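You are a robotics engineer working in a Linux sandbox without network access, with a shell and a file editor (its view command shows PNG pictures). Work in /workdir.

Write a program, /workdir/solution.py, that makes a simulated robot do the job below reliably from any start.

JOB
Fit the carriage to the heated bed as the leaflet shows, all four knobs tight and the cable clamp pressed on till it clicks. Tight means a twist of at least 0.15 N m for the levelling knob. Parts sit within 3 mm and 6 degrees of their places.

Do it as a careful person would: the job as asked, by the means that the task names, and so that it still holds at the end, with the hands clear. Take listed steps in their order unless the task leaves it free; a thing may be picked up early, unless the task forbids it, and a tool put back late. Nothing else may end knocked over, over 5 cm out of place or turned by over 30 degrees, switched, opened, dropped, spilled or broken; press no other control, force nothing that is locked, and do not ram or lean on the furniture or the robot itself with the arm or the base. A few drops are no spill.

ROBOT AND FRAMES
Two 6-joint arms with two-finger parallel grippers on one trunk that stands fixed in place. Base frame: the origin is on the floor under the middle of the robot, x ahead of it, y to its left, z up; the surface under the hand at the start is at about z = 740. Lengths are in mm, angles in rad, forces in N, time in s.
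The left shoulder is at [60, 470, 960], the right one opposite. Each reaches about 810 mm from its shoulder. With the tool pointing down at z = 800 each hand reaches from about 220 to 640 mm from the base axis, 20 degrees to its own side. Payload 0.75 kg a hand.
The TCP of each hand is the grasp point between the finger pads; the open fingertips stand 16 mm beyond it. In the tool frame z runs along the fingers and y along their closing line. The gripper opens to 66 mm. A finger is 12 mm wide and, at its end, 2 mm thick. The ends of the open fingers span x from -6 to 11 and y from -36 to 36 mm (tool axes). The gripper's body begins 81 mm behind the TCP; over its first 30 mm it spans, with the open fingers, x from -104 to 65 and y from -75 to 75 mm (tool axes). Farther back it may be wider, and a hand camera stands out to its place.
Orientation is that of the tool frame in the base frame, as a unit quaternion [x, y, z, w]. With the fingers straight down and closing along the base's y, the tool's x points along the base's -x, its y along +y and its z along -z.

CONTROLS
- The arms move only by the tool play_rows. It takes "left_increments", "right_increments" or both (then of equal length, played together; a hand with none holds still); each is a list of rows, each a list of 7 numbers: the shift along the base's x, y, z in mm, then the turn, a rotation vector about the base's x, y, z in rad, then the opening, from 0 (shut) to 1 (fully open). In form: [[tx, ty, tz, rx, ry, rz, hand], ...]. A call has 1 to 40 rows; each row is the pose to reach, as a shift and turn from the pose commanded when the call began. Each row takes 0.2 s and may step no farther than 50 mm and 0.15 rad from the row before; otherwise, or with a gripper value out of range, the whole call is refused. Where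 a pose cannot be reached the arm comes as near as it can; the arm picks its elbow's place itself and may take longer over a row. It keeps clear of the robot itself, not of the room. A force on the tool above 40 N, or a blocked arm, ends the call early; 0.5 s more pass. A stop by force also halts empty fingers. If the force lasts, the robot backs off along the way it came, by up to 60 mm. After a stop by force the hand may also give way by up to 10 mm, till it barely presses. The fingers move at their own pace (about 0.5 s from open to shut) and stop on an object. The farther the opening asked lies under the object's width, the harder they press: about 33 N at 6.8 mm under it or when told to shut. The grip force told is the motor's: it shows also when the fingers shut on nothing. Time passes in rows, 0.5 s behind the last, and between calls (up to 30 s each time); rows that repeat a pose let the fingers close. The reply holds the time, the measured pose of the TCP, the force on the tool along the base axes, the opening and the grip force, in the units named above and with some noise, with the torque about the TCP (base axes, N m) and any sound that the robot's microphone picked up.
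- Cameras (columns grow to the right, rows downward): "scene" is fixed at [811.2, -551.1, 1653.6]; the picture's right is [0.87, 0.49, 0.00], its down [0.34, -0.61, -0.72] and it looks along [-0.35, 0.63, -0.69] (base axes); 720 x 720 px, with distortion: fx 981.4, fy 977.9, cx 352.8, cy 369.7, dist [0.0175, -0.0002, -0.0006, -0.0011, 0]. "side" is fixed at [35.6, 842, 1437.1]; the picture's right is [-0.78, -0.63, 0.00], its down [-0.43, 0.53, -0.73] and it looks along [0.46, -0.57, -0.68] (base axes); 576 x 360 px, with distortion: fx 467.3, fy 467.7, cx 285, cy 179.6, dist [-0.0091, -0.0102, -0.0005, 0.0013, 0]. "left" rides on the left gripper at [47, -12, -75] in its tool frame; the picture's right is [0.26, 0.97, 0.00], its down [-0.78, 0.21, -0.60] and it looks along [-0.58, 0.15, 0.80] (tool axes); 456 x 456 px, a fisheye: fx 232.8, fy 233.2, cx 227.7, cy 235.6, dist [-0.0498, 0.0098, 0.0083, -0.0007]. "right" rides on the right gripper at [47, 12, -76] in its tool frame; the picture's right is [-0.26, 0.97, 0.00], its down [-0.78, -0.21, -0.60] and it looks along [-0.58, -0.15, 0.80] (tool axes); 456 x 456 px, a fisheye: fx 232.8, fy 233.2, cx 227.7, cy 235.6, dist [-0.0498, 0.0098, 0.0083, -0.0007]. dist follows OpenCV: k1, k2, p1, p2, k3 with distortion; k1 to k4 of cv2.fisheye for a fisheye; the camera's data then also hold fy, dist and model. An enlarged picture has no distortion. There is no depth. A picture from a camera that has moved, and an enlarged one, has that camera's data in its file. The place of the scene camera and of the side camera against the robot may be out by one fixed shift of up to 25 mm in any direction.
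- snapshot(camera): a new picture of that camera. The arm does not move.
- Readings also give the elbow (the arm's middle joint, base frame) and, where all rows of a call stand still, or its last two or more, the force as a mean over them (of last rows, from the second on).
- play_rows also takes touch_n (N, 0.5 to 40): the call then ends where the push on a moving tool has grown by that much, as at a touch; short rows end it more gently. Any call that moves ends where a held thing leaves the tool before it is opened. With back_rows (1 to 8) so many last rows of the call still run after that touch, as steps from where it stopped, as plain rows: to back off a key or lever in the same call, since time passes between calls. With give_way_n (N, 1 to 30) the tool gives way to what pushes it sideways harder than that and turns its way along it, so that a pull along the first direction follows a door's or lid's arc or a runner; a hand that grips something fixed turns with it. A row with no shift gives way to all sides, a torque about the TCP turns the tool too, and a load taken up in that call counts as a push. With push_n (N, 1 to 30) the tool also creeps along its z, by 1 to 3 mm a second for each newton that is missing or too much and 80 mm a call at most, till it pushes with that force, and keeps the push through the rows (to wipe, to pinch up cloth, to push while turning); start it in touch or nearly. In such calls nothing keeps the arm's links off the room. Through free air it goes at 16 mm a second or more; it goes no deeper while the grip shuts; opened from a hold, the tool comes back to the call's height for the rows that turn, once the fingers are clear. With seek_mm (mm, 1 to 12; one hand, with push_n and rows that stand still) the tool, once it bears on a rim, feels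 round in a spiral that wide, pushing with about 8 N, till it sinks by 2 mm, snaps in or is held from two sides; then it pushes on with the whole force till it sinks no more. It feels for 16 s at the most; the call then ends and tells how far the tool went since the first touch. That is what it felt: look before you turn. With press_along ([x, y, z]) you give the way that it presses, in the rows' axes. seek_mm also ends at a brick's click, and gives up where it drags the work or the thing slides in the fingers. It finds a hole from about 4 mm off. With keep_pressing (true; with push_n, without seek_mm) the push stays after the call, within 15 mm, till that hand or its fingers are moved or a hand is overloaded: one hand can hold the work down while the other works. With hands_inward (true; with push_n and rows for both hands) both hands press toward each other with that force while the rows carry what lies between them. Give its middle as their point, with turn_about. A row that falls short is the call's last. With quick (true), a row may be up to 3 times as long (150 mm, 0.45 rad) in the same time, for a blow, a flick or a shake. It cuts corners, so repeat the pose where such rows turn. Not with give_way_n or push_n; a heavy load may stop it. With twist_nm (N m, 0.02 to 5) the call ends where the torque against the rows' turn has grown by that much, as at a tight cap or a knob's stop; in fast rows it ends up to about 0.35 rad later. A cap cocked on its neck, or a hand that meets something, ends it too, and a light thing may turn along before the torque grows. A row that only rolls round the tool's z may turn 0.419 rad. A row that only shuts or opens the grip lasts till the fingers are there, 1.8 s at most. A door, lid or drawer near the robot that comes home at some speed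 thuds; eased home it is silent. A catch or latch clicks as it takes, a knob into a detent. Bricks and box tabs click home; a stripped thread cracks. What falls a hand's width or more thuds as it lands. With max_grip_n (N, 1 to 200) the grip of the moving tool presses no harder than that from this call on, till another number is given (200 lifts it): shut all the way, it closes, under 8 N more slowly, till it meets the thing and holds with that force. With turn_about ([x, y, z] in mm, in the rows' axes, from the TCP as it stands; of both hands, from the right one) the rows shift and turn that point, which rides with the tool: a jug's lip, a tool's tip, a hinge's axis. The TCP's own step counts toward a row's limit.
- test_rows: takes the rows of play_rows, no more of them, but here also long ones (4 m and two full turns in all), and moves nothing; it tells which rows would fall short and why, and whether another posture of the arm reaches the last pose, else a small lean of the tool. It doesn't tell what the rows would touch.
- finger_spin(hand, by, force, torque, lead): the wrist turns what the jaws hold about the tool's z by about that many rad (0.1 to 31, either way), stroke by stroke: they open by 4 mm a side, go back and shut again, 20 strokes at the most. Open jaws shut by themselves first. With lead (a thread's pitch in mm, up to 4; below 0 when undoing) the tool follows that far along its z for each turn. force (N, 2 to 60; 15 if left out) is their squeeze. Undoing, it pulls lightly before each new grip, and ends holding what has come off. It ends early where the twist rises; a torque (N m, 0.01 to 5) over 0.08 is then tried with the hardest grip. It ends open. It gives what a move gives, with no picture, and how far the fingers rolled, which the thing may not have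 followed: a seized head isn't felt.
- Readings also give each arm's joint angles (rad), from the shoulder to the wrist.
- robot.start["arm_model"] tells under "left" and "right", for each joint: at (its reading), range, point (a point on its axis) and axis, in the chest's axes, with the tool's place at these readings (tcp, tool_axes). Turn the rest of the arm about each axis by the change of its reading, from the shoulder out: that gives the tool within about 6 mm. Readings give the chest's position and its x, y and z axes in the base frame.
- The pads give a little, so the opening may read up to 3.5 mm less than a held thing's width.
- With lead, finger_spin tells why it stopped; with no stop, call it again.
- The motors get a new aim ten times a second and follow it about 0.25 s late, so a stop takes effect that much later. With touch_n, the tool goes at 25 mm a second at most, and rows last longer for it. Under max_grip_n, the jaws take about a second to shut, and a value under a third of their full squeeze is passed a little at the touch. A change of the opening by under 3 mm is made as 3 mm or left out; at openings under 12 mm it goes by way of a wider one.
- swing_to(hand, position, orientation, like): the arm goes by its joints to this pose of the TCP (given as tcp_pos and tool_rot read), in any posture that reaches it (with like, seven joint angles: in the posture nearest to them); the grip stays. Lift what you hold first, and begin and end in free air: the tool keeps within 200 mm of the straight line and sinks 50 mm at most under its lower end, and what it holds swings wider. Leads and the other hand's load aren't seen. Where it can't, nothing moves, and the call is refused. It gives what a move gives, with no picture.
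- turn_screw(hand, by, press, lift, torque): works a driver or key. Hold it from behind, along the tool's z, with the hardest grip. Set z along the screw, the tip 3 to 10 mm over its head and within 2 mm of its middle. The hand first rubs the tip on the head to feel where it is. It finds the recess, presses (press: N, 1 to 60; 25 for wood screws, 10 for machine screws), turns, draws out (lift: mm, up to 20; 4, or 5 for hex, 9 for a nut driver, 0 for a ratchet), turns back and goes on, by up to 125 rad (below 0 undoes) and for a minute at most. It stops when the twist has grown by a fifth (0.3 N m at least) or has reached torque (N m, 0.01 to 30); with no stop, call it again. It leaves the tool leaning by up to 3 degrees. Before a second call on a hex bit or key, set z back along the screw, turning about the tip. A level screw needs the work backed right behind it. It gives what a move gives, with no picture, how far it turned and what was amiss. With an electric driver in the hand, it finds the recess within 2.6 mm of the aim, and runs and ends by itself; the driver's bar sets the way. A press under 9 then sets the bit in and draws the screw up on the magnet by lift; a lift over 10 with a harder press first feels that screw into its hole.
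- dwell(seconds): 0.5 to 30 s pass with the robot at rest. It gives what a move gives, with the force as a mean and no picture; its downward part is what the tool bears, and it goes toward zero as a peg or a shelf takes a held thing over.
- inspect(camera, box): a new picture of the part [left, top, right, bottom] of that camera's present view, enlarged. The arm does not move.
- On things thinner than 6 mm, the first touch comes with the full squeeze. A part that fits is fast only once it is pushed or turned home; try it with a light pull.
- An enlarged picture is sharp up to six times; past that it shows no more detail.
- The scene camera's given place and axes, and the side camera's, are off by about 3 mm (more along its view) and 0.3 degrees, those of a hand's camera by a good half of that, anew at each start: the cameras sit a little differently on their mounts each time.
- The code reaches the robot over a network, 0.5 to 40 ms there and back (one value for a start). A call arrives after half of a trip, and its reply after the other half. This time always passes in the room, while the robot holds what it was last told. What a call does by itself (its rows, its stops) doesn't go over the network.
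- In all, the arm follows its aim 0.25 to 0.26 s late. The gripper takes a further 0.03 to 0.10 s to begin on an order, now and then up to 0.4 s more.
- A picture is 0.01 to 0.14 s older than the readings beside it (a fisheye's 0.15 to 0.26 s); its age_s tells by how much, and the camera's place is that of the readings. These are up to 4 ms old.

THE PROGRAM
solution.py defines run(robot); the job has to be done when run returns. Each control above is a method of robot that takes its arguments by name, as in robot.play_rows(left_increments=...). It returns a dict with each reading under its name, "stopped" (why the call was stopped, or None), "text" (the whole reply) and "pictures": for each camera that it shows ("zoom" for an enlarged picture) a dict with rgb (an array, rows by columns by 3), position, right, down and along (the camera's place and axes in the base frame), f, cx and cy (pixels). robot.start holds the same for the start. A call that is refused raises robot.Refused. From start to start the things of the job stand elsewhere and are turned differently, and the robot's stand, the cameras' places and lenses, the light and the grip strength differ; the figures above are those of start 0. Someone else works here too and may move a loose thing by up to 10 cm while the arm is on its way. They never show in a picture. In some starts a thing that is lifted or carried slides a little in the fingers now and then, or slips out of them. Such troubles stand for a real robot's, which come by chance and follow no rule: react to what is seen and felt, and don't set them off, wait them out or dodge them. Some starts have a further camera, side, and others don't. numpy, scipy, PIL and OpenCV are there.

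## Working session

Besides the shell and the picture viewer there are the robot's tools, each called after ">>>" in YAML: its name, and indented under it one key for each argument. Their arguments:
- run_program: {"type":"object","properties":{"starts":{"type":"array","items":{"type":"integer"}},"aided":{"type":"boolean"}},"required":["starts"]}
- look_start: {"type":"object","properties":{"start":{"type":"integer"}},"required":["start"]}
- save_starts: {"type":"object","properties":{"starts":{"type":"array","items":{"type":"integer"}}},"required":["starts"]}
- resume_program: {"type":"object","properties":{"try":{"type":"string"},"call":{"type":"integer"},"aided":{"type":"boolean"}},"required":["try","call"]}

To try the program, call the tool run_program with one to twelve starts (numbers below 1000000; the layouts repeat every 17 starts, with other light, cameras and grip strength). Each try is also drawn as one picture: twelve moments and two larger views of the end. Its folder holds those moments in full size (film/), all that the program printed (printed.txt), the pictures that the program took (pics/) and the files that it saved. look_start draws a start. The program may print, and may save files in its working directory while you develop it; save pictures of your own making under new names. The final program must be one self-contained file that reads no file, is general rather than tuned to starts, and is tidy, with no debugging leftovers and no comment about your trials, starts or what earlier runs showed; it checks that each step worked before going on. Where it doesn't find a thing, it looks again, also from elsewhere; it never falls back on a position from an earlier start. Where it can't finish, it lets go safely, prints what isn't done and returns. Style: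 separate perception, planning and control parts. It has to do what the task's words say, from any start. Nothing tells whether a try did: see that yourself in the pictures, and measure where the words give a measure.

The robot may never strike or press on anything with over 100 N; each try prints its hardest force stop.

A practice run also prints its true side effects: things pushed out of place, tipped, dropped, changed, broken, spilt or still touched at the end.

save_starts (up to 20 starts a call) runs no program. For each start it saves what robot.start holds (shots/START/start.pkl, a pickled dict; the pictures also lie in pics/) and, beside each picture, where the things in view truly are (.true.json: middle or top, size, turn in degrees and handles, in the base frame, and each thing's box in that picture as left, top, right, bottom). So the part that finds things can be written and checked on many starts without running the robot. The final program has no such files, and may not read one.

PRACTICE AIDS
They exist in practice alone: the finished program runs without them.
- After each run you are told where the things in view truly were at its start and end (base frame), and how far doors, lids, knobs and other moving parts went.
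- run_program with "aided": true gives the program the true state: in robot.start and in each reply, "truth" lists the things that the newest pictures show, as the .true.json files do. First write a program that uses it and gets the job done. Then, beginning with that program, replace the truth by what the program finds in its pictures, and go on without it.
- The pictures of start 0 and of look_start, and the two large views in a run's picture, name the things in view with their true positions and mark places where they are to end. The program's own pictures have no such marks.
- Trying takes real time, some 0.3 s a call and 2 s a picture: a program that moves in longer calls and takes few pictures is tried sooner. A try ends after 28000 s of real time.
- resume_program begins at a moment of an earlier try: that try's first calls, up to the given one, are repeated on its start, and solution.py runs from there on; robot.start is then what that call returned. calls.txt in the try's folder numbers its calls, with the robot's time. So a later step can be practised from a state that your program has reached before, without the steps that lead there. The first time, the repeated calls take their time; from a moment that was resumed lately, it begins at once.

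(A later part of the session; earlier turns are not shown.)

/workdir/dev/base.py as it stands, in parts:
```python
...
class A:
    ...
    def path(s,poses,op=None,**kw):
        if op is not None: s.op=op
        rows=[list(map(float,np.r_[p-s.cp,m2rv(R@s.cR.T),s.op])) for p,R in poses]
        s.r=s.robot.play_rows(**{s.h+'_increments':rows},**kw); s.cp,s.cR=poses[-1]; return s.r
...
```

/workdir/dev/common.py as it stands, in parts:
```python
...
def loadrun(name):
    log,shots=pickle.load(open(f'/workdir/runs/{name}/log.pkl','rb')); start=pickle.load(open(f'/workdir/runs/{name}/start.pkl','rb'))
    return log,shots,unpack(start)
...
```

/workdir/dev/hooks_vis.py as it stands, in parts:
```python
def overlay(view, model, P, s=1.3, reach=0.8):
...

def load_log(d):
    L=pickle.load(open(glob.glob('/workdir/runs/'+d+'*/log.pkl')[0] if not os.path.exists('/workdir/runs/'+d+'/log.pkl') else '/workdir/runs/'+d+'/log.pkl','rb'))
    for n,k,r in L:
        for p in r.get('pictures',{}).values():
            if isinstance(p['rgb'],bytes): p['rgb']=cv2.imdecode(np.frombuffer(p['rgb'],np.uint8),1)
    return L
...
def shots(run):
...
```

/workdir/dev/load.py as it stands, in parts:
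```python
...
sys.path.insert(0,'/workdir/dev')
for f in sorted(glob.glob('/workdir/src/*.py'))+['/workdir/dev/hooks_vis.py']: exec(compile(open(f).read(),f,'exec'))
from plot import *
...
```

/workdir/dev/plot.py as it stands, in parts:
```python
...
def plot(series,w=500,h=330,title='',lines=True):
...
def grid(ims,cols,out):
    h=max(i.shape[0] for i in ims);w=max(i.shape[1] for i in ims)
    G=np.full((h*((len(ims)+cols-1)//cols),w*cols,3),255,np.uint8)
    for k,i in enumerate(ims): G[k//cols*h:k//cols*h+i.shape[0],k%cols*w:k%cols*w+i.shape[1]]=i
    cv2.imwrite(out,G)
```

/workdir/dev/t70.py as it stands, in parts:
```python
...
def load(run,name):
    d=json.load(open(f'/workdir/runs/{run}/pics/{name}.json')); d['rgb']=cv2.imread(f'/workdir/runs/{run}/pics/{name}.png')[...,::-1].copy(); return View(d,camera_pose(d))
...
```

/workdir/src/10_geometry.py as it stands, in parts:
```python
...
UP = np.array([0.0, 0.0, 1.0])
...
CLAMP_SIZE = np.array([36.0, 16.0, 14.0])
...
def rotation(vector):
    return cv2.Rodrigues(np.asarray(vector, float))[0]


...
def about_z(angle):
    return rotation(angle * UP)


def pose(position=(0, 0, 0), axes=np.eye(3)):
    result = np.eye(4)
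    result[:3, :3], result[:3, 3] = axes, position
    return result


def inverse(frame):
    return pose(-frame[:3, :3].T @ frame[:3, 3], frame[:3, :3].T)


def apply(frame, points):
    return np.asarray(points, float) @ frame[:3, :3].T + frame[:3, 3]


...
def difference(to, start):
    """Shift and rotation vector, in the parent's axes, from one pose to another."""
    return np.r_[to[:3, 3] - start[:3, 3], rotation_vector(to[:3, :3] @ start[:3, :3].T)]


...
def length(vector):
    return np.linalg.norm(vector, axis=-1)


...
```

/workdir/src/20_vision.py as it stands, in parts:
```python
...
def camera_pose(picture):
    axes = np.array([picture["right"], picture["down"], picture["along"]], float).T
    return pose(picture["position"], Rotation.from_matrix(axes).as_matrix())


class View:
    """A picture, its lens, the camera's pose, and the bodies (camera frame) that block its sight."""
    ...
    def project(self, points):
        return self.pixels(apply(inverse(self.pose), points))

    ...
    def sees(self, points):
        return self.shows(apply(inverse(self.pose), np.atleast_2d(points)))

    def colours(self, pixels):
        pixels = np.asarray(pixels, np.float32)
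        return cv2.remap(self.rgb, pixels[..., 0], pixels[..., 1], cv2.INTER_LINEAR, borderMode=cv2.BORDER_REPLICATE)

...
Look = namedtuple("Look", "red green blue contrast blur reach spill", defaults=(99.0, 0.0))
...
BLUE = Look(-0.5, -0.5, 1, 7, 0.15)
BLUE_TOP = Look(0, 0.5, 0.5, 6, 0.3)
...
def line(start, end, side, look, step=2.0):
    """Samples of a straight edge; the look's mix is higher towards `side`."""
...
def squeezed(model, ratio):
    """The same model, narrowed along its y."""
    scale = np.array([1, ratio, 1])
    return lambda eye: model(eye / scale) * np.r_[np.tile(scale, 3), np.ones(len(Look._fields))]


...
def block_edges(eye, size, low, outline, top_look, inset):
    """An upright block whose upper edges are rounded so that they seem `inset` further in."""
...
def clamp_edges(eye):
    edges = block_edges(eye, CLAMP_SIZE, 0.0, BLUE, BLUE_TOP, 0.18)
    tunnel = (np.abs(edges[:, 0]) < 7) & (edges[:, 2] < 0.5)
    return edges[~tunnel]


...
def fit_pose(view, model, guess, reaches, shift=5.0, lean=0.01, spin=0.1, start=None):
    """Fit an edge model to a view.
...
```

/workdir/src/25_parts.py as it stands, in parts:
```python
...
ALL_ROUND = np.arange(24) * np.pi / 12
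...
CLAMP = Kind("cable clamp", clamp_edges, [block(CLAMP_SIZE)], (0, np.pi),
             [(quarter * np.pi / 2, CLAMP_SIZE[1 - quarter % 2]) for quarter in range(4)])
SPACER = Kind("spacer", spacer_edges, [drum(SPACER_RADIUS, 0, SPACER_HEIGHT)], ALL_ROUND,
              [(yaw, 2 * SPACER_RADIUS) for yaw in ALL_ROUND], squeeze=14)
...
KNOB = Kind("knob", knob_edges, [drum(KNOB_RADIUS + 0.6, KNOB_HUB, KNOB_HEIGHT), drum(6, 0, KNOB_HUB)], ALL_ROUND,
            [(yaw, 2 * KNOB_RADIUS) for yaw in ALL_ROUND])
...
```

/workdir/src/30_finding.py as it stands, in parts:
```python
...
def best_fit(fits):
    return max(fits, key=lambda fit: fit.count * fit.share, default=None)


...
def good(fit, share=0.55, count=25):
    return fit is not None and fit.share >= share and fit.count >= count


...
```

View /workdir/v/a.png

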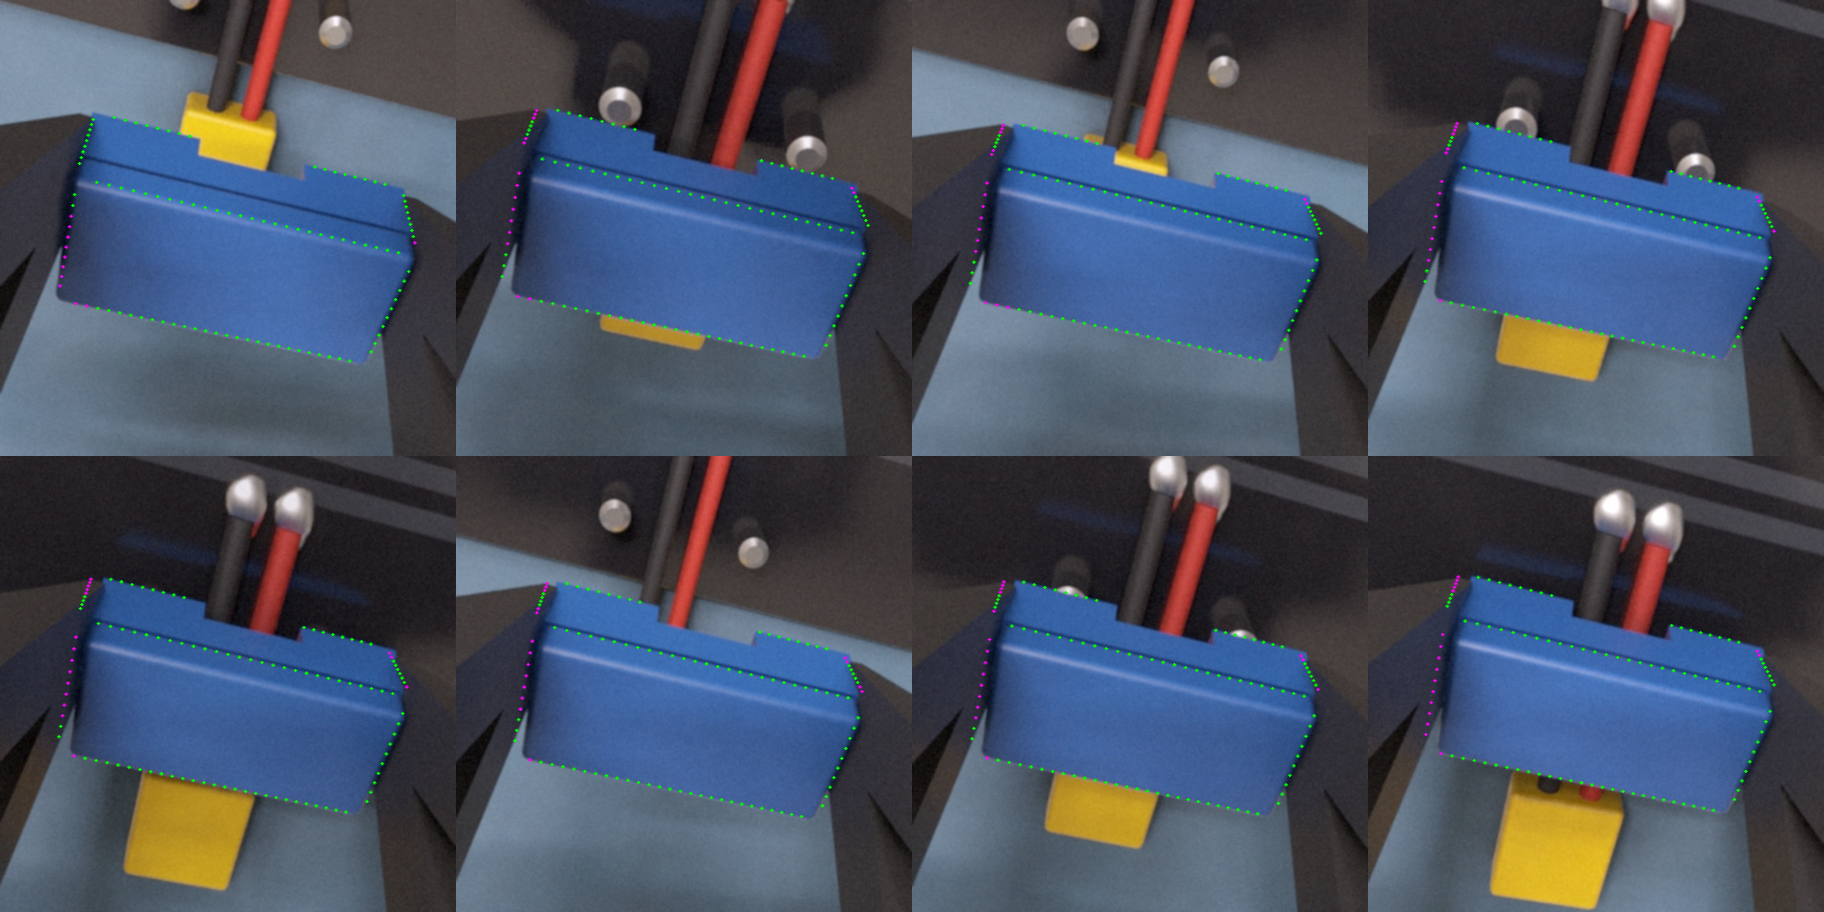

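```bash
cd /workdir && cat > dev/t71.py <<'E'
exec(open('/workdir/dev/common.py').read())
import os
out=[]
for d in sorted(glob.glob('/workdir/runs/0[34]*')):
    if not os.path.exists(d+'/log.pkl') or int(os.path.basename(d)[:3])<31: continue
    try: log,shots,_=loadrun(os.path.basename(d))
    except Exception as e: print(d,e); continue
    byn={m:r for m,f,k,r in log}
    for s in shots:
        if s.get('tag') in('held','standing') and s['kind']!='carriage' and s['fit'] is not None:
            call,P,B=s['views'][0]; p=list(byn[call]['pictures'].values())[0]
            out.append(dict(run=os.path.basename(d),call=call,tag=s['tag'],kind=s['kind'],pic=p,P=P,B=B,guess=s['guess'],fit=s['fit']))
pickle.dump(out,open('/tmp/shots.pkl','wb'))
from collections import Counter
print(Counter((o['tag'],o['kind']) for o in out))
E
python3 dev/t71.py; cat > dev/t72.py <<'E'
exec(open('/workdir/dev/common.py').read())
S=[s for s in pickle.load(open('/tmp/shots.pkl','rb')) if s['kind']=='cable clamp' and s['fit'][1]>.85]
def view(s): return View(dict(s['pic'],rgb=cv2.imdecode(np.frombuffer(s['pic']['rgb'],np.uint8),1)),s['P'],s['B'])
zs=np.arange(-1,15,.1); res={}
for s in S:
    v=view(s); F=s['fit'][0]; eye=(inverse(F)@v.pose)[:3,3]
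    for axis in (0,1):
        for sign in (1,-1):
            out,along=sign*np.eye(3)[axis],np.eye(3)[1-axis]
            if (eye@out-CLAMP_SIZE[axis]/2)/eye[2]<.2: continue
            ts=np.linspace(-1,1,15)*(CLAMP_SIZE[1-axis]/2-2.5)
            X=out*CLAMP_SIZE[axis]/2+ts[:,None,None]*along+zs[None,:,None]*UP
            if not v.sees(apply(F,X.reshape(-1,3))).all(): continue
            pr=v.colours(v.project(apply(F,X)))[...,2].mean(0); res.setdefault((s['tag'],axis),[]).append(pr/np.median(pr))
ims=[]
for k,r in res.items():
    r=np.array(r); m=(zs>6)&(zs<12.5); zz=zs[m][r[:,m].argmin(1)]
    print(k,len(r),np.percentile(zz,[0,10,50,90,100]),'depth',np.percentile(r[:,m].min(1),[0,10,50,90,100]))
    ims.append(plot([(zs,x) for x in r[::max(1,len(r)//7)][:7]],title=str(k)))
grid(ims,2,'/workdir/v/a.png')
E
python3 dev/t72.py
```

```text
Counter({('standing', 'knob'): 1102, ('held', 'spacer'): 494, ('held', 'knob'): 372, ('standing', 'spacer'): 357, ('standing', 'cable clamp'): 169, ('held', 'cable clamp'): 131})
('standing', 1) 144 [6.1 9.3 9.5 9.7 9.8] depth [0.61 0.83 0.94 0.99 0.99]
('standing', 0) 25 [8.6  9.04 9.4  9.6  9.9 ] depth [0.6  0.72 0.86 0.94 0.99]
('held', 1) 105 [ 9.2  9.4  9.7 10.  10.1] depth [0.5  0.62 0.7  0.79 0.84]
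```

View /workdir/v/a.png

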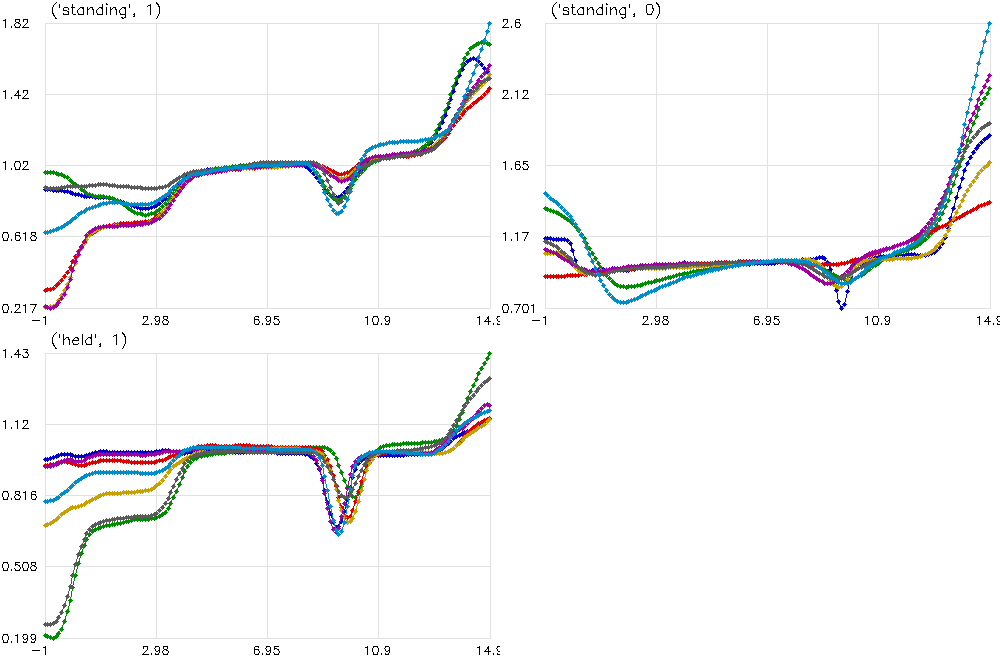

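```bash
cd /workdir && cat > dev/t73.py <<'E'
exec(open('/workdir/dev/common.py').read())
import json
from multiprocessing import Pool
D6=np.array([1,1,1,57.3,57.3,57.3])
S=[s for s in pickle.load(open('/tmp/shots.pkl','rb')) if s['kind']=='cable clamp' and s['tag']=='held']
def view(s): return View(dict(s['pic'],rgb=cv2.imdecode(np.frombuffer(s['pic']['rgb'],np.uint8),1)),s['P'],s['B'])
def load(run,name):
    d=json.load(open(f'/workdir/runs/{run}/pics/{name}.json')); d['rgb']=cv2.imread(f'/workdir/runs/{run}/pics/{name}.png')[...,::-1].copy(); return View(d,camera_pose(d))
cases=[(s['run']+':%d'%s['call'],view(s),s['fit'][0]) for s in S if s['fit'][1]>.7]
v=load('042_start118','117_zoom'); F=fit_pose(v,clamp_edges,pose([541.75,288.07,795.89],about_z(-np.radians(98))),[3,2,1,.6],3,.05,.1); print(F.share)
C0=camera_pose(json.load(open('/workdir/runs/042_start118/pics/118_left.json'))); L0=inverse(C0)@F.pose
for z,n in ((117,118),(131,132),(136,137),(147,148),(187,188),(194,195),(207,208),(240,241)):
    cases.append(('118:%d'%z,load('042_start118',f'{z}_zoom'),camera_pose(json.load(open(f'/workdir/runs/042_start118/pics/{n}_left.json')))@L0))
SEAM=Look(0,0.5,0.5,5,0.2)
def seamed(eye):
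    edges=[clamp_edges(eye)]
    for axis in (0,1):
        out,half=np.sign(eye[axis])*np.eye(3)[axis],np.eye(3)[1-axis]*(CLAMP_SIZE[1-axis]/2-1.5)
        if eye@out>CLAMP_SIZE[axis]/2:
            m=out*CLAMP_SIZE[axis]/2+8.95*UP
            edges.append(line(m-half,m+half,-UP,SEAM,1.2))
    return np.vstack(edges)
def make(model,near):
    def f(view,guess):
        spin=.1
        fit=best_fit([fit_pose(view,model,guess,r,3,0.03,spin) for r in ([[1,.6]] if near else [])+[[5,3,2,1,.6]]])
        if good(fit,0.7): return fit
        level=[about_z(a)[:,0] for a in ALL_ROUND[::6]]
        slips=([pose(-drop*UP,rotation(0.25*axis)) for drop in (0,5) for axis in level+[UP]]+[pose(5*axis) for axis in level])
        other=best_fit([fit_pose(view,model,guess@slip,[5,3,2,1,0.6],5,0.15,spin) for slip in slips])
        return other if other.share>fit.share+.15 and other.count>fit.count else fit
    return f
V={'old':make(clamp_edges,0),'near':make(clamp_edges,1),'seam':make(seamed,0),'both':make(seamed,1)}
def job(i):
    name,v,F=cases[i]; rng=np.random.default_rng(i); out={}
    G=[F]+[F@pose(rng.normal(size=3)*[.3,1,1]*s,rotation(rng.normal(size=3)*[.03,.005,.01]*s)) for s in (.5,.5,1,1,1,2,2,2)]
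    for k,f in V.items():
        r=[f(v,g) for g in G]; out[k]=np.array([np.r_[(F[:3,:3].T@difference(x.pose,F).reshape(2,3).T).T.ravel()*D6,x.share] for x in r])
    return out
if __name__=='__main__':
    R=Pool(8).map(job,range(len(cases)))
    pickle.dump(([c[0] for c in cases],R),open('/tmp/r73.pkl','wb'))
    for k in V:
        A=np.array([r[k] for r in R]); bad=(np.abs(A[...,3])>5)|(np.abs(A[...,2])>2.2)
        print(k,'bad by guess',bad.sum(0),'of',len(A),'mean',A[:,0].mean(0),'sd',A[:,0].std(0),'min share',A[:,0,6].min())
        print('   bad shares',np.sort(A[bad][:,6])[[0,len(A[bad])//2,-1]] if bad.any() else '', [cases[i][0] for i in np.nonzero(bad[:,0])[0]])
E
nproc; time python3 dev/t73.py
```

```text
2
0.8888888888888888
old bad by guess [ 2  1  2  3  4  3  7  9 12] of 127 mean [ 0.   -0.01  0.05 -0.03  0.02 -0.05  0.94] sd [0.15 0.12 0.32 0.85 0.28 0.14 0.07] min share 0.7037037037037037
   bad shares [0.7  0.81 0.94] ['040_start59:178', '118:131']
near bad by guess [ 0  0  0  2  2  1  7  9 13] of 127 mean [ 0.   -0.01  0.   -0.05  0.01 -0.05  0.94] sd [0.05 0.06 0.08 0.22 0.28 0.15 0.07] min share 0.7129629629629629
   bad shares [0.7  0.81 0.94] []
seam bad by guess [0 0 0 1 2 2 0 3 6] of 127 mean [ 0.07 -0.04 -0.2   0.59 -0.12  0.05  0.95] sd [0.08 0.07 0.18 0.94 0.31 0.17 0.08] min share 0.5777777777777777
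   bad shares [0.62 0.68 0.75] []
both bad by guess [0 0 0 1 2 2 0 3 6] of 127 mean [ 0.07 -0.04 -0.2   0.58 -0.14  0.06  0.95] sd [0.08 0.07 0.17 0.94 0.29 0.16 0.08] min share 0.5777777777777777
   bad shares [0.62 0.68 0.75] []
real	1m25.548s
user	2m46.134s
sys	0m0.980s
```

```bash
cd /workdir && cat > dev/t74.py <<'E'
src_=open('/workdir/dev/t73.py').read().split("def job(i)")[0]; exec(src_)
first={}
for s in S: first.setdefault(s['run'],s)
print(len(first))
def seamz(z,c=5,blur=.2):
    SEAM=Look(0,0.5,0.5,c,blur)
    def seamed(eye):
        edges=[clamp_edges(eye)]
        for axis in (0,1):
            out,half=np.sign(eye[axis])*np.eye(3)[axis],np.eye(3)[1-axis]*(CLAMP_SIZE[1-axis]/2-1.5)
            if eye@out>CLAMP_SIZE[axis]/2:
                m=out*CLAMP_SIZE[axis]/2+z*UP
                edges.append(line(m-half,m+half,-UP,SEAM,1.2))
        return np.vstack(edges)
    return seamed
for name,model in [('old',clamp_edges)]+[(z,seamz(z)) for z in (8.8,9.0,9.2,9.4)]:
    out=[]
    for s in first.values():
        v=view(s); G=s['guess']; f=make(model,0)(v,G); f=make(model,0)(v,f.pose)
        eye=(inverse(G)@v.pose)[:3,3]; sg=np.sign(eye[1])
        if abs(eye[1])<abs(eye[0]): continue
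        out.append(np.r_[(G[:3,:3].T@difference(f.pose,G).reshape(2,3).T).T.ravel()*D6*[sg,sg,1,sg,sg,1],f.share])
    out=np.array(out); print(name,len(out),'median',np.median(out,0),'mad',1.48*np.median(abs(out-np.median(out,0)),0))
names,R=pickle.load(open('/tmp/r73.pkl','rb'))
o=np.argsort([r['seam'][0,6] for r in R])[:8]
print([(names[i],R[i]['seam'][0,6].round(2),R[i]['old'][0,6].round(2)) for i in o])
exec(open('/workdir/dev/hooks_vis.py').read().split('def load_log')[0])
ims=[overlay(cases[i][1],seamed,V['seam'](cases[i][1],cases[i][2]).pose,1) for i in o[:7]]
i=names.index('040_start59:178'); ims.append(overlay(cases[i][1],seamed,V['seam'](cases[i][1],cases[i][2]).pose,1))
grid(ims,4,'/workdir/v/a.png')
E
python3 dev/t74.py
```

```text
0.8888888888888888
27
old 16 median [ 0.15 -0.38 -0.24  0.08 -0.2   0.07  0.97] mad [0.45 0.63 1.06 1.21 0.54 0.4  0.05]
8.8 16 median [ 0.08 -0.28 -0.28  1.27  0.06 -0.16  0.97] mad [0.31 0.45 0.73 0.34 0.93 0.56 0.05]
9.0 16 median [ 0.14 -0.29 -0.21  0.56  0.05 -0.13  0.97] mad [0.34 0.67 0.5  0.26 0.66 0.42 0.04]
9.2 16 median [ 0.14 -0.28 -0.13 -0.04 -0.08  0.06  0.97] mad [0.25 0.61 0.39 0.29 0.59 0.45 0.04]
9.4 16 median [ 0.08 -0.28 -0.05 -0.69 -0.08  0.12  0.97] mad [0.13 0.57 0.4  0.41 0.6  0.43 0.05]
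[('033_start44:77', np.float64(0.58), np.float64(0.72)), ('033_start43:78', np.float64(0.64), np.float64(0.81)), ('040_start60:77', np.float64(0.65), np.float64(0.81)), ('033_start41:174', np.float64(0.66), np.float64(0.82)), ('040_start58:121', np.float64(0.66), np.float64(0.82)), ('040_start64:110', np.float64(0.76), np.float64(0.7)), ('040_start62:158', np.float64(0.81), np.float64(0.76)), ('040_start56:149', np.float64(0.83), np.float64(0.79))]
```

View /workdir/v/a.png

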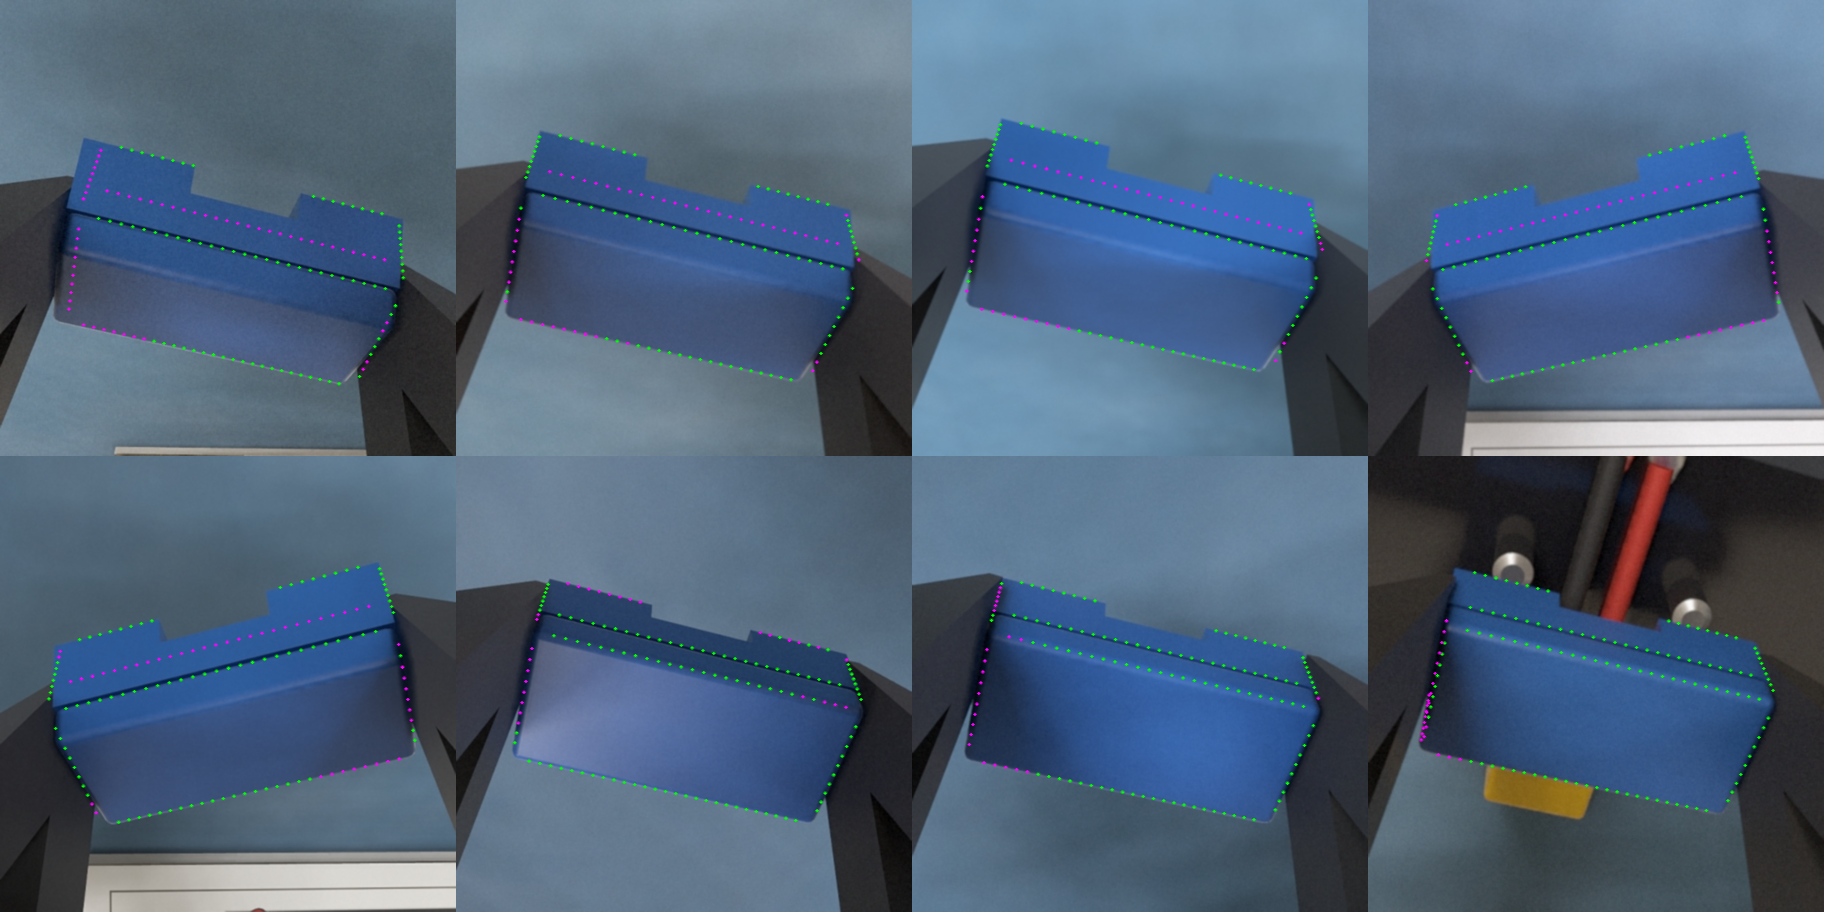

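```bash
cd /workdir && cat > dev/t75.py <<'E'
exec(open('/workdir/dev/t73.py').read().split("def job(i)")[0])
def model(seams,topreach):
    SEAM=Look(0,0.5,0.5,5,0.2); top=BLUE_TOP._replace(reach=topreach)
    def m(eye):
        e=block_edges(eye,CLAMP_SIZE,0.0,BLUE,top,0.18); edges=[e[~((np.abs(e[:,0])<7)&(e[:,2]<.5))]]
        for axis in (0,1):
            out,half=np.sign(eye[axis])*np.eye(3)[axis],np.eye(3)[1-axis]*(CLAMP_SIZE[1-axis]/2-1.5)
            if eye@out>CLAMP_SIZE[axis]/2+5:
                for z,side,r in seams:
                    c=out*CLAMP_SIZE[axis]/2+z*UP; edges.append(line(c-half,c+half,side*UP,SEAM._replace(reach=r),1.2))
        return np.vstack(edges)
    return m
M={'a':model([(9.2,-1,99)],99),'b':model([(9.2,-1,99)],2.5),'c':model([(9.2,-1,99),(10.1,1,2.5)],2.5)}
V={'old':make(clamp_edges,0),**{k:make(m,0) for k,m in M.items()}}
# reference: chain of fits from each pick's own guess
ref=[];prev=None
for s in S:
    v=view(s); 
    fresh=prev is None or prev['run']!=s['run'] or np.abs(difference(inverse(s['P'])@s['guess'],inverse(prev['P'])@prev['fit'][0])).max()>1e-3
    G=s['guess'] if fresh else s['P']@L
    f=V['b'](v,G); L=inverse(s['P'])@f.pose; prev=s
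    ref.append((s['run']+':%d'%s['call'],v,f.pose,fresh,G,f.share))
print('shares',sorted((round(r[5],2),r[0]) for r in ref)[:6])
fr=np.array([(r[4][:3,:3].T@difference(r[2],r[4]).reshape(2,3).T).T.ravel()*D6 for r in ref if r[3]]); print('from pick',len(fr),'sd',fr.std(0),'max',abs(fr).max(0))
fr=np.array([(r[4][:3,:3].T@difference(r[2],r[4]).reshape(2,3).T).T.ravel()*D6 for r in ref if not r[3]]); print('chained',len(fr),'sd',fr.std(0),'max',abs(fr).max(0))
cases=[r[:3] for r in ref]+cases[-8:]
exec("def job(i)"+open('/workdir/dev/t73.py').read().split("def job(i)")[1].replace('Pool(8)','Pool(2)'))
E
time python3 dev/t75.py
```

```text
0.8888888888888888
shares [(np.float64(0.38), '040_start65:118'), (np.float64(0.39), '032_start34:119'), (np.float64(0.45), '040_start66:119'), (np.float64(0.46), '040_start64:74'), (np.float64(0.47), '035_start48:116'), (np.float64(0.48), '032_start36:201')]
from pick 50 sd [0.88 0.56 0.44 0.45 0.52 0.25] max [5.8  1.75 1.35 1.21 1.24 0.56]
chained 81 sd [0.09 0.12 0.48 0.46 0.51 0.24] max [0.35 0.31 2.22 2.81 1.33 0.63]
old bad by guess [ 6  7  7  6 15  7 13 12 20] of 139 mean [-0.03 -0.02  0.14 -0.55 -0.02 -0.05  0.9 ] sd [0.16 0.21 0.39 2.59 1.34 0.2  0.14] min share 0.4067796610169492
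   bad shares [0.35 0.81 0.92] ['032_start36:201', '033_start41:174', '033_start43:78', '040_start58:121', '040_start60:77', '118:131']
a bad by guess [0 0 1 1 1 1 1 2 2] of 139 mean [-0.   -0.01  0.   -0.06 -0.   -0.03  0.91] sd [0.05 0.07 0.06 0.35 0.21 0.12 0.15] min share 0.4375
   bad shares [0.37 0.45 0.71] []
b bad by guess [0 1 1 3 2 3 2 4 2] of 139 mean [ 0.   -0.01  0.   -0.07 -0.01 -0.04  0.91] sd [0.05 0.08 0.07 0.37 0.21 0.18 0.15] min share 0.4375
   bad shares [0.37 0.41 0.72] []
c bad by guess [0 0 1 3 2 3 1 1 1] of 139 mean [ 0.01 -0.02  0.01 -0.2  -0.01 -0.05  0.92] sd [0.08 0.08 0.1  0.39 0.25 0.17 0.14] min share 0.40625
   bad shares [0.39 0.44 0.53] []
real	2m28.524s
user	4m29.770s
sys	0m0.972s
```

```bash
cd /workdir && cat > dev/t76.py <<'E'
exec(open('/workdir/dev/t75.py').read().split("cases=[r[:3]")[0].replace("V['b']","V['a']"))
exec(open('/workdir/dev/hooks_vis.py').read().split('def load_log')[0])
low=sorted(ref,key=lambda r:r[5])[:12]
for r in low: print(r[0],r[3],round(r[5],2),(r[4][:3,:3].T@difference(r[2],r[4]).reshape(2,3).T).T.ravel()*D6, 'old',[round(s['fit'][1],2) for s in S if s['run']+':%d'%s['call']==r[0]])
grid([cv2.resize(overlay(r[1],M['a'],r[2],1),(400,400),interpolation=cv2.INTER_AREA) for r in low],4,'/workdir/v/a.png')
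E
python3 dev/t76.py
```

```text
0.8888888888888888
shares [(np.float64(0.33), '032_start36:201'), (np.float64(0.38), '040_start65:118'), (np.float64(0.41), '032_start34:119'), (np.float64(0.46), '033_start45:116'), (np.float64(0.46), '040_start64:74'), (np.float64(0.47), '035_start48:116')]
from pick 50 sd [0.36 0.58 0.64 0.45 0.53 0.4 ] max [1.25 1.75 3.26 1.52 1.25 2.  ]
chained 81 sd [0.09 0.11 0.48 0.46 0.5  0.24] max [0.36 0.31 2.21 2.81 1.26 0.61]
032_start36:201 True 0.33 [0.16 0.91 1.37 1.52 0.27 2.  ] old [np.float64(0.61)]
040_start65:118 True 0.38 [ 0.5   0.03 -0.73  0.39 -0.21  0.09] old [np.float64(0.42)]
032_start34:119 True 0.41 [-1.25  0.5   3.26 -0.3  -1.2   0.79] old [np.float64(0.36)]
033_start45:116 True 0.46 [-0.1   0.12  0.31 -0.02 -0.01 -0.49] old [np.float64(0.43)]
040_start64:74 True 0.46 [-1.16 -0.14  0.56 -0.88  0.59  0.14] old [np.float64(0.49)]
035_start48:116 True 0.47 [ 0.53 -0.02  0.24 -0.32 -0.35 -0.01] old [np.float64(0.46)]
035_start49:121 True 0.48 [-0.23  0.22 -0.11  0.12  0.12  0.09] old [np.float64(0.44)]
040_start66:119 True 0.48 [-0.29  0.14 -0.06  0.55 -0.09 -0.02] old [np.float64(0.36)]
040_start62:117 True 0.51 [ 0.13  0.31  0.09 -0.03 -0.3   0.01] old [np.float64(0.47)]
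040_start61:80 True 0.51 [ 0.23  0.32  0.27 -0.6  -0.1   0.08] old [np.float64(0.47)]
035_start47:74 True 0.52 [ 0.12 -0.08  0.52 -1.26  0.42 -0.06] old [np.float64(0.64)]
031_start18:115 True 0.6 [ 0.69 -0.8   0.26 -0.   -0.03  0.25] old [np.float64(0.54)]
```

View /workdir/v/a.png

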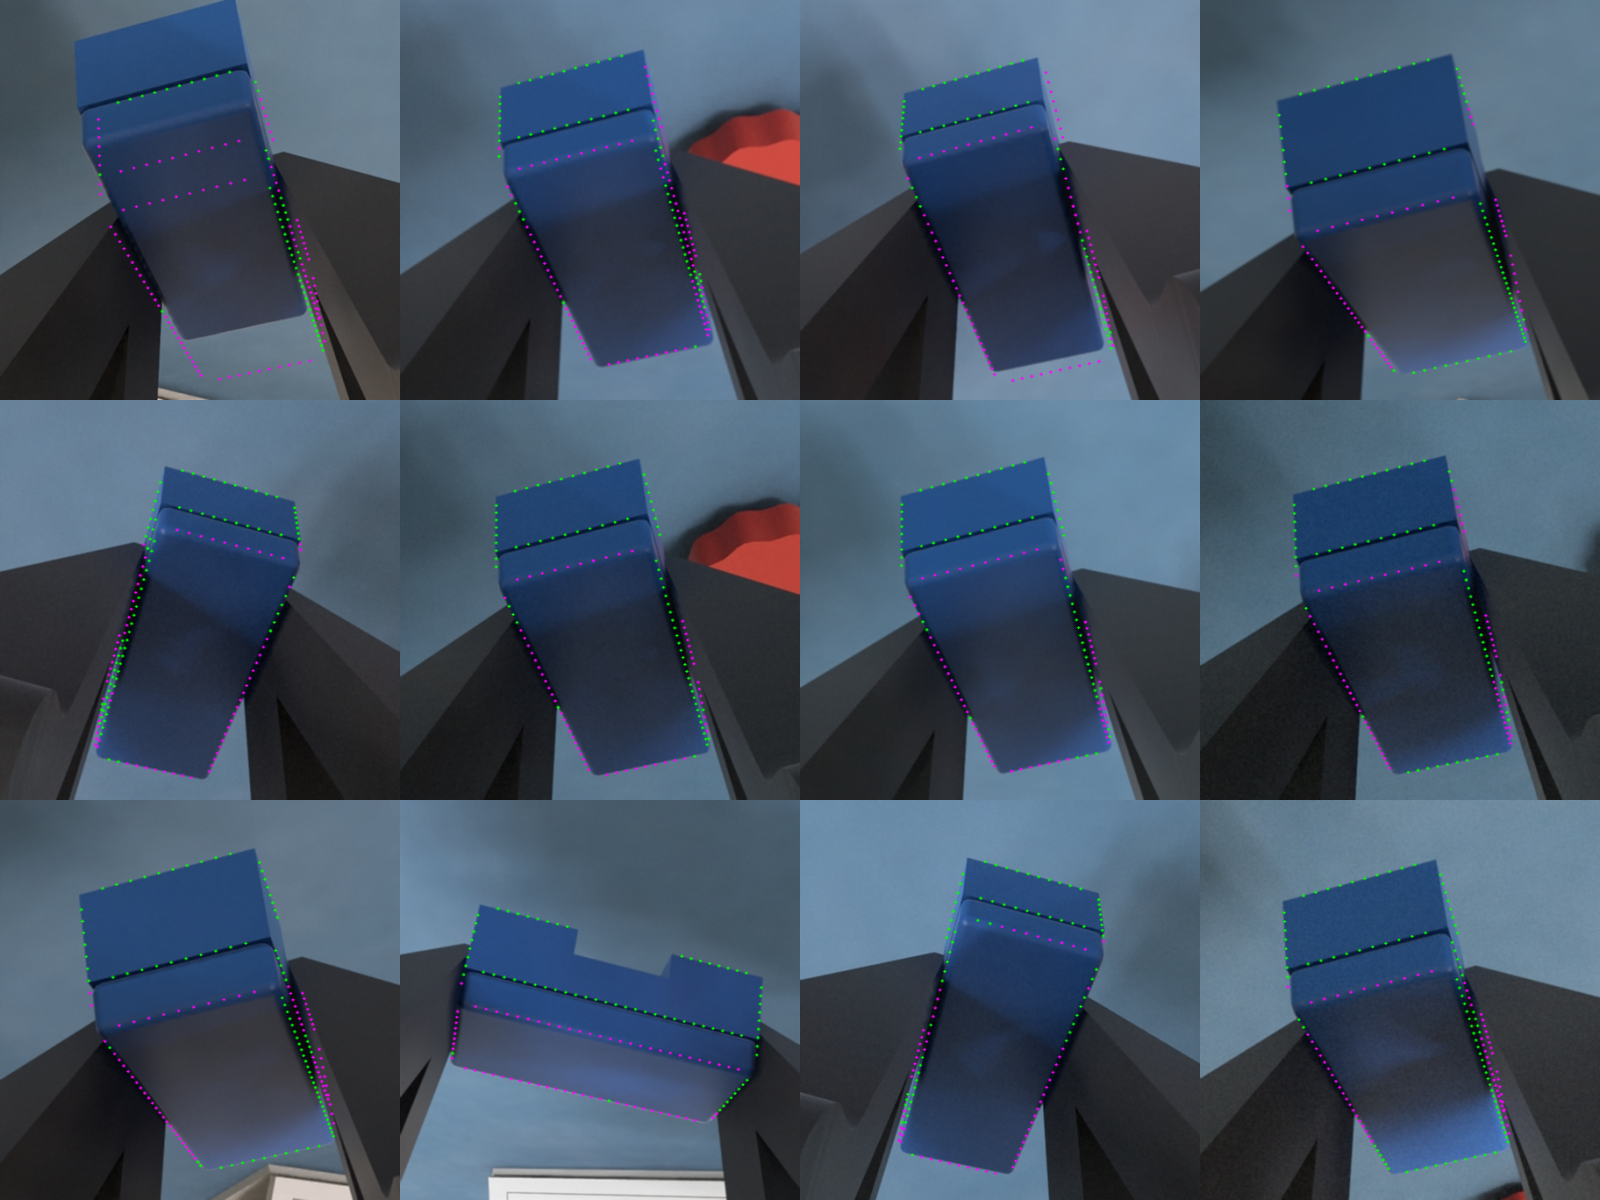

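```bash
cd /workdir && cat > dev/t77.py <<'E'
exec(open('/workdir/dev/common.py').read())
exec(open('/workdir/dev/hooks_vis.py').read().split('def load_log')[0])
D6=np.array([1,1,1,57.3,57.3,57.3])
A=pickle.load(open('/tmp/shots.pkl','rb'))
def view(s): return View(dict(s['pic'],rgb=cv2.imdecode(np.frombuffer(s['pic']['rgb'],np.uint8),1)),s['P'],s['B'])
ims=[]
for kind in (SPACER,KNOB):
    S=[s for s in A if s['kind']==kind.name and s['tag']=='held']
    D=np.array([difference(s['fit'][0],s['guess'])*D6 for s in S]); lean=length(D[:,3:5]); sh=length(D[:,:3])
    print(kind.name,len(S),'lean pct',np.percentile(lean,[50,90,99,100]),'shift',np.percentile(sh,[50,90,99,100]),'share',np.percentile([s['fit'][1] for s in S],[0,1,10,50]))
    for i in np.argsort(-(lean/3+sh/2))[:6]:
        s=S[i]; print('  ',s['run'],s['call'],D[i],'%.2f/%d'%s['fit'][1:3])
        m=squeezed(kind.edges,.96) if kind is SPACER else kind.edges
        n=fit_pose(view(s),m,s['guess'],[1,.6],3,.03,.001 if kind is SPACER else .1); print('       near %.2f/%d'%n[1:3],difference(n.pose,s['guess'])*D6)
        ims.append(cv2.resize(overlay(view(s),m,s['fit'][0],1),(300,300),interpolation=cv2.INTER_AREA))
grid(ims,6,'/workdir/v/a.png')
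for kind in (CLAMP,SPACER,KNOB):
    S=[s for s in A if s['kind']==kind.name and s['tag']=='standing' and s['fit'][1]>=.55]
    D=np.array([difference(s['fit'][0],s['guess'])*D6 for s in S]); print(kind.name,len(S),'lean',np.percentile(length(D[:,3:5]),[50,90,99,100]),'share',np.percentile([s['fit'][1] for s in S],[0,1,10,50]))
E
python3 dev/t77.py
```

```text
spacer 494 lean pct [0.19 1.38 2.15 2.73] shift [0.22 2.42 4.17 4.42] share [0.28 0.35 0.47 0.65]
   031_start18 497 [ 2.14  2.23  2.8   1.12 -2.05 -0.07] 0.45/49
       near 0.45/49 [ 2.13  2.21  2.79  1.11 -2.04 -0.07]
   035_start49 542 [ 1.37  2.67  3.04  1.34 -1.61 -0.01] 0.38/42
       near 0.39/43 [ 1.37  2.66  3.04  1.33 -1.63 -0.01]
   033_start45 546 [ 2.13  1.87  3.22  0.41 -1.9  -0.02] 0.48/53
       near 0.48/53 [ 2.13  1.87  3.22  0.4  -1.91 -0.02]
   040_start61 449 [ 1.49  2.15  3.26  0.8  -1.83 -0.02] 0.46/51
       near 0.45/50 [ 1.5   2.17  3.29  0.79 -1.81 -0.02]
   032_start37 508 [ 2.16  2.74  2.72  0.72 -1.46 -0.03] 0.46/51
       near 0.46/51 [ 2.15  2.73  2.71  0.71 -1.46 -0.03]
   035_start48 522 [ 1.53  1.81  3.13  0.74 -2.12 -0.01] 0.47/51
       near 0.46/50 [ 1.54  1.83  3.13  0.76 -2.14 -0.01]
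knob 372 lean pct [0.12 0.66 2.01 2.39] shift [0.12 0.55 1.12 3.7 ] share [0.53 0.56 0.67 0.82]
   040_start66 1042 [ 0.34  0.17 -3.68  1.66 -1.73  0.11] 0.74/162
       near 0.49/106 [ 0.3   0.22 -3.45  1.54 -1.53  0.06]
   040_start65 945 [ 1.5  -1.    0.73 -0.36 -0.6  -0.04] 0.83/188
       near 0.19/42 [ 1.55 -1.11  0.26 -0.06 -0.13 -0.24]
   031_start23 1353 [ 0.32 -0.1  -0.33 -0.29 -2.32 -0.  ] 0.85/189
       near 0.84/187 [ 0.33 -0.1  -0.33 -0.29 -2.32 -0.01]
   031_start23 1066 [ 0.31 -0.1   0.09 -0.6  -2.27  0.18] 0.89/193
       near 0.89/193 [ 0.31 -0.1   0.09 -0.6  -2.27  0.18]
   031_start18 869 [ 0.26 -0.26  0.05 -1.47 -1.48 -0.  ] 0.61/134
       near 0.62/136 [ 0.25 -0.25  0.03 -1.45 -1.45  0.01]
   031_start18 690 [ 0.23 -0.17  0.07 -1.16 -1.61 -0.04] 0.80/172
       near 0.80/172 [ 0.23 -0.17  0.07 -1.16 -1.6  -0.05]
cable clamp 163 lean [0.19 0.29 0.33 0.34] share [0.59 0.82 0.97 1.  ]
spacer 325 lean [0.21 0.3  0.37 0.44] share [0.72 0.74 0.81 1.  ]
knob 1078 lean [0.14 0.32 0.6  0.99] share [0.56 0.7  0.83 0.91]
```

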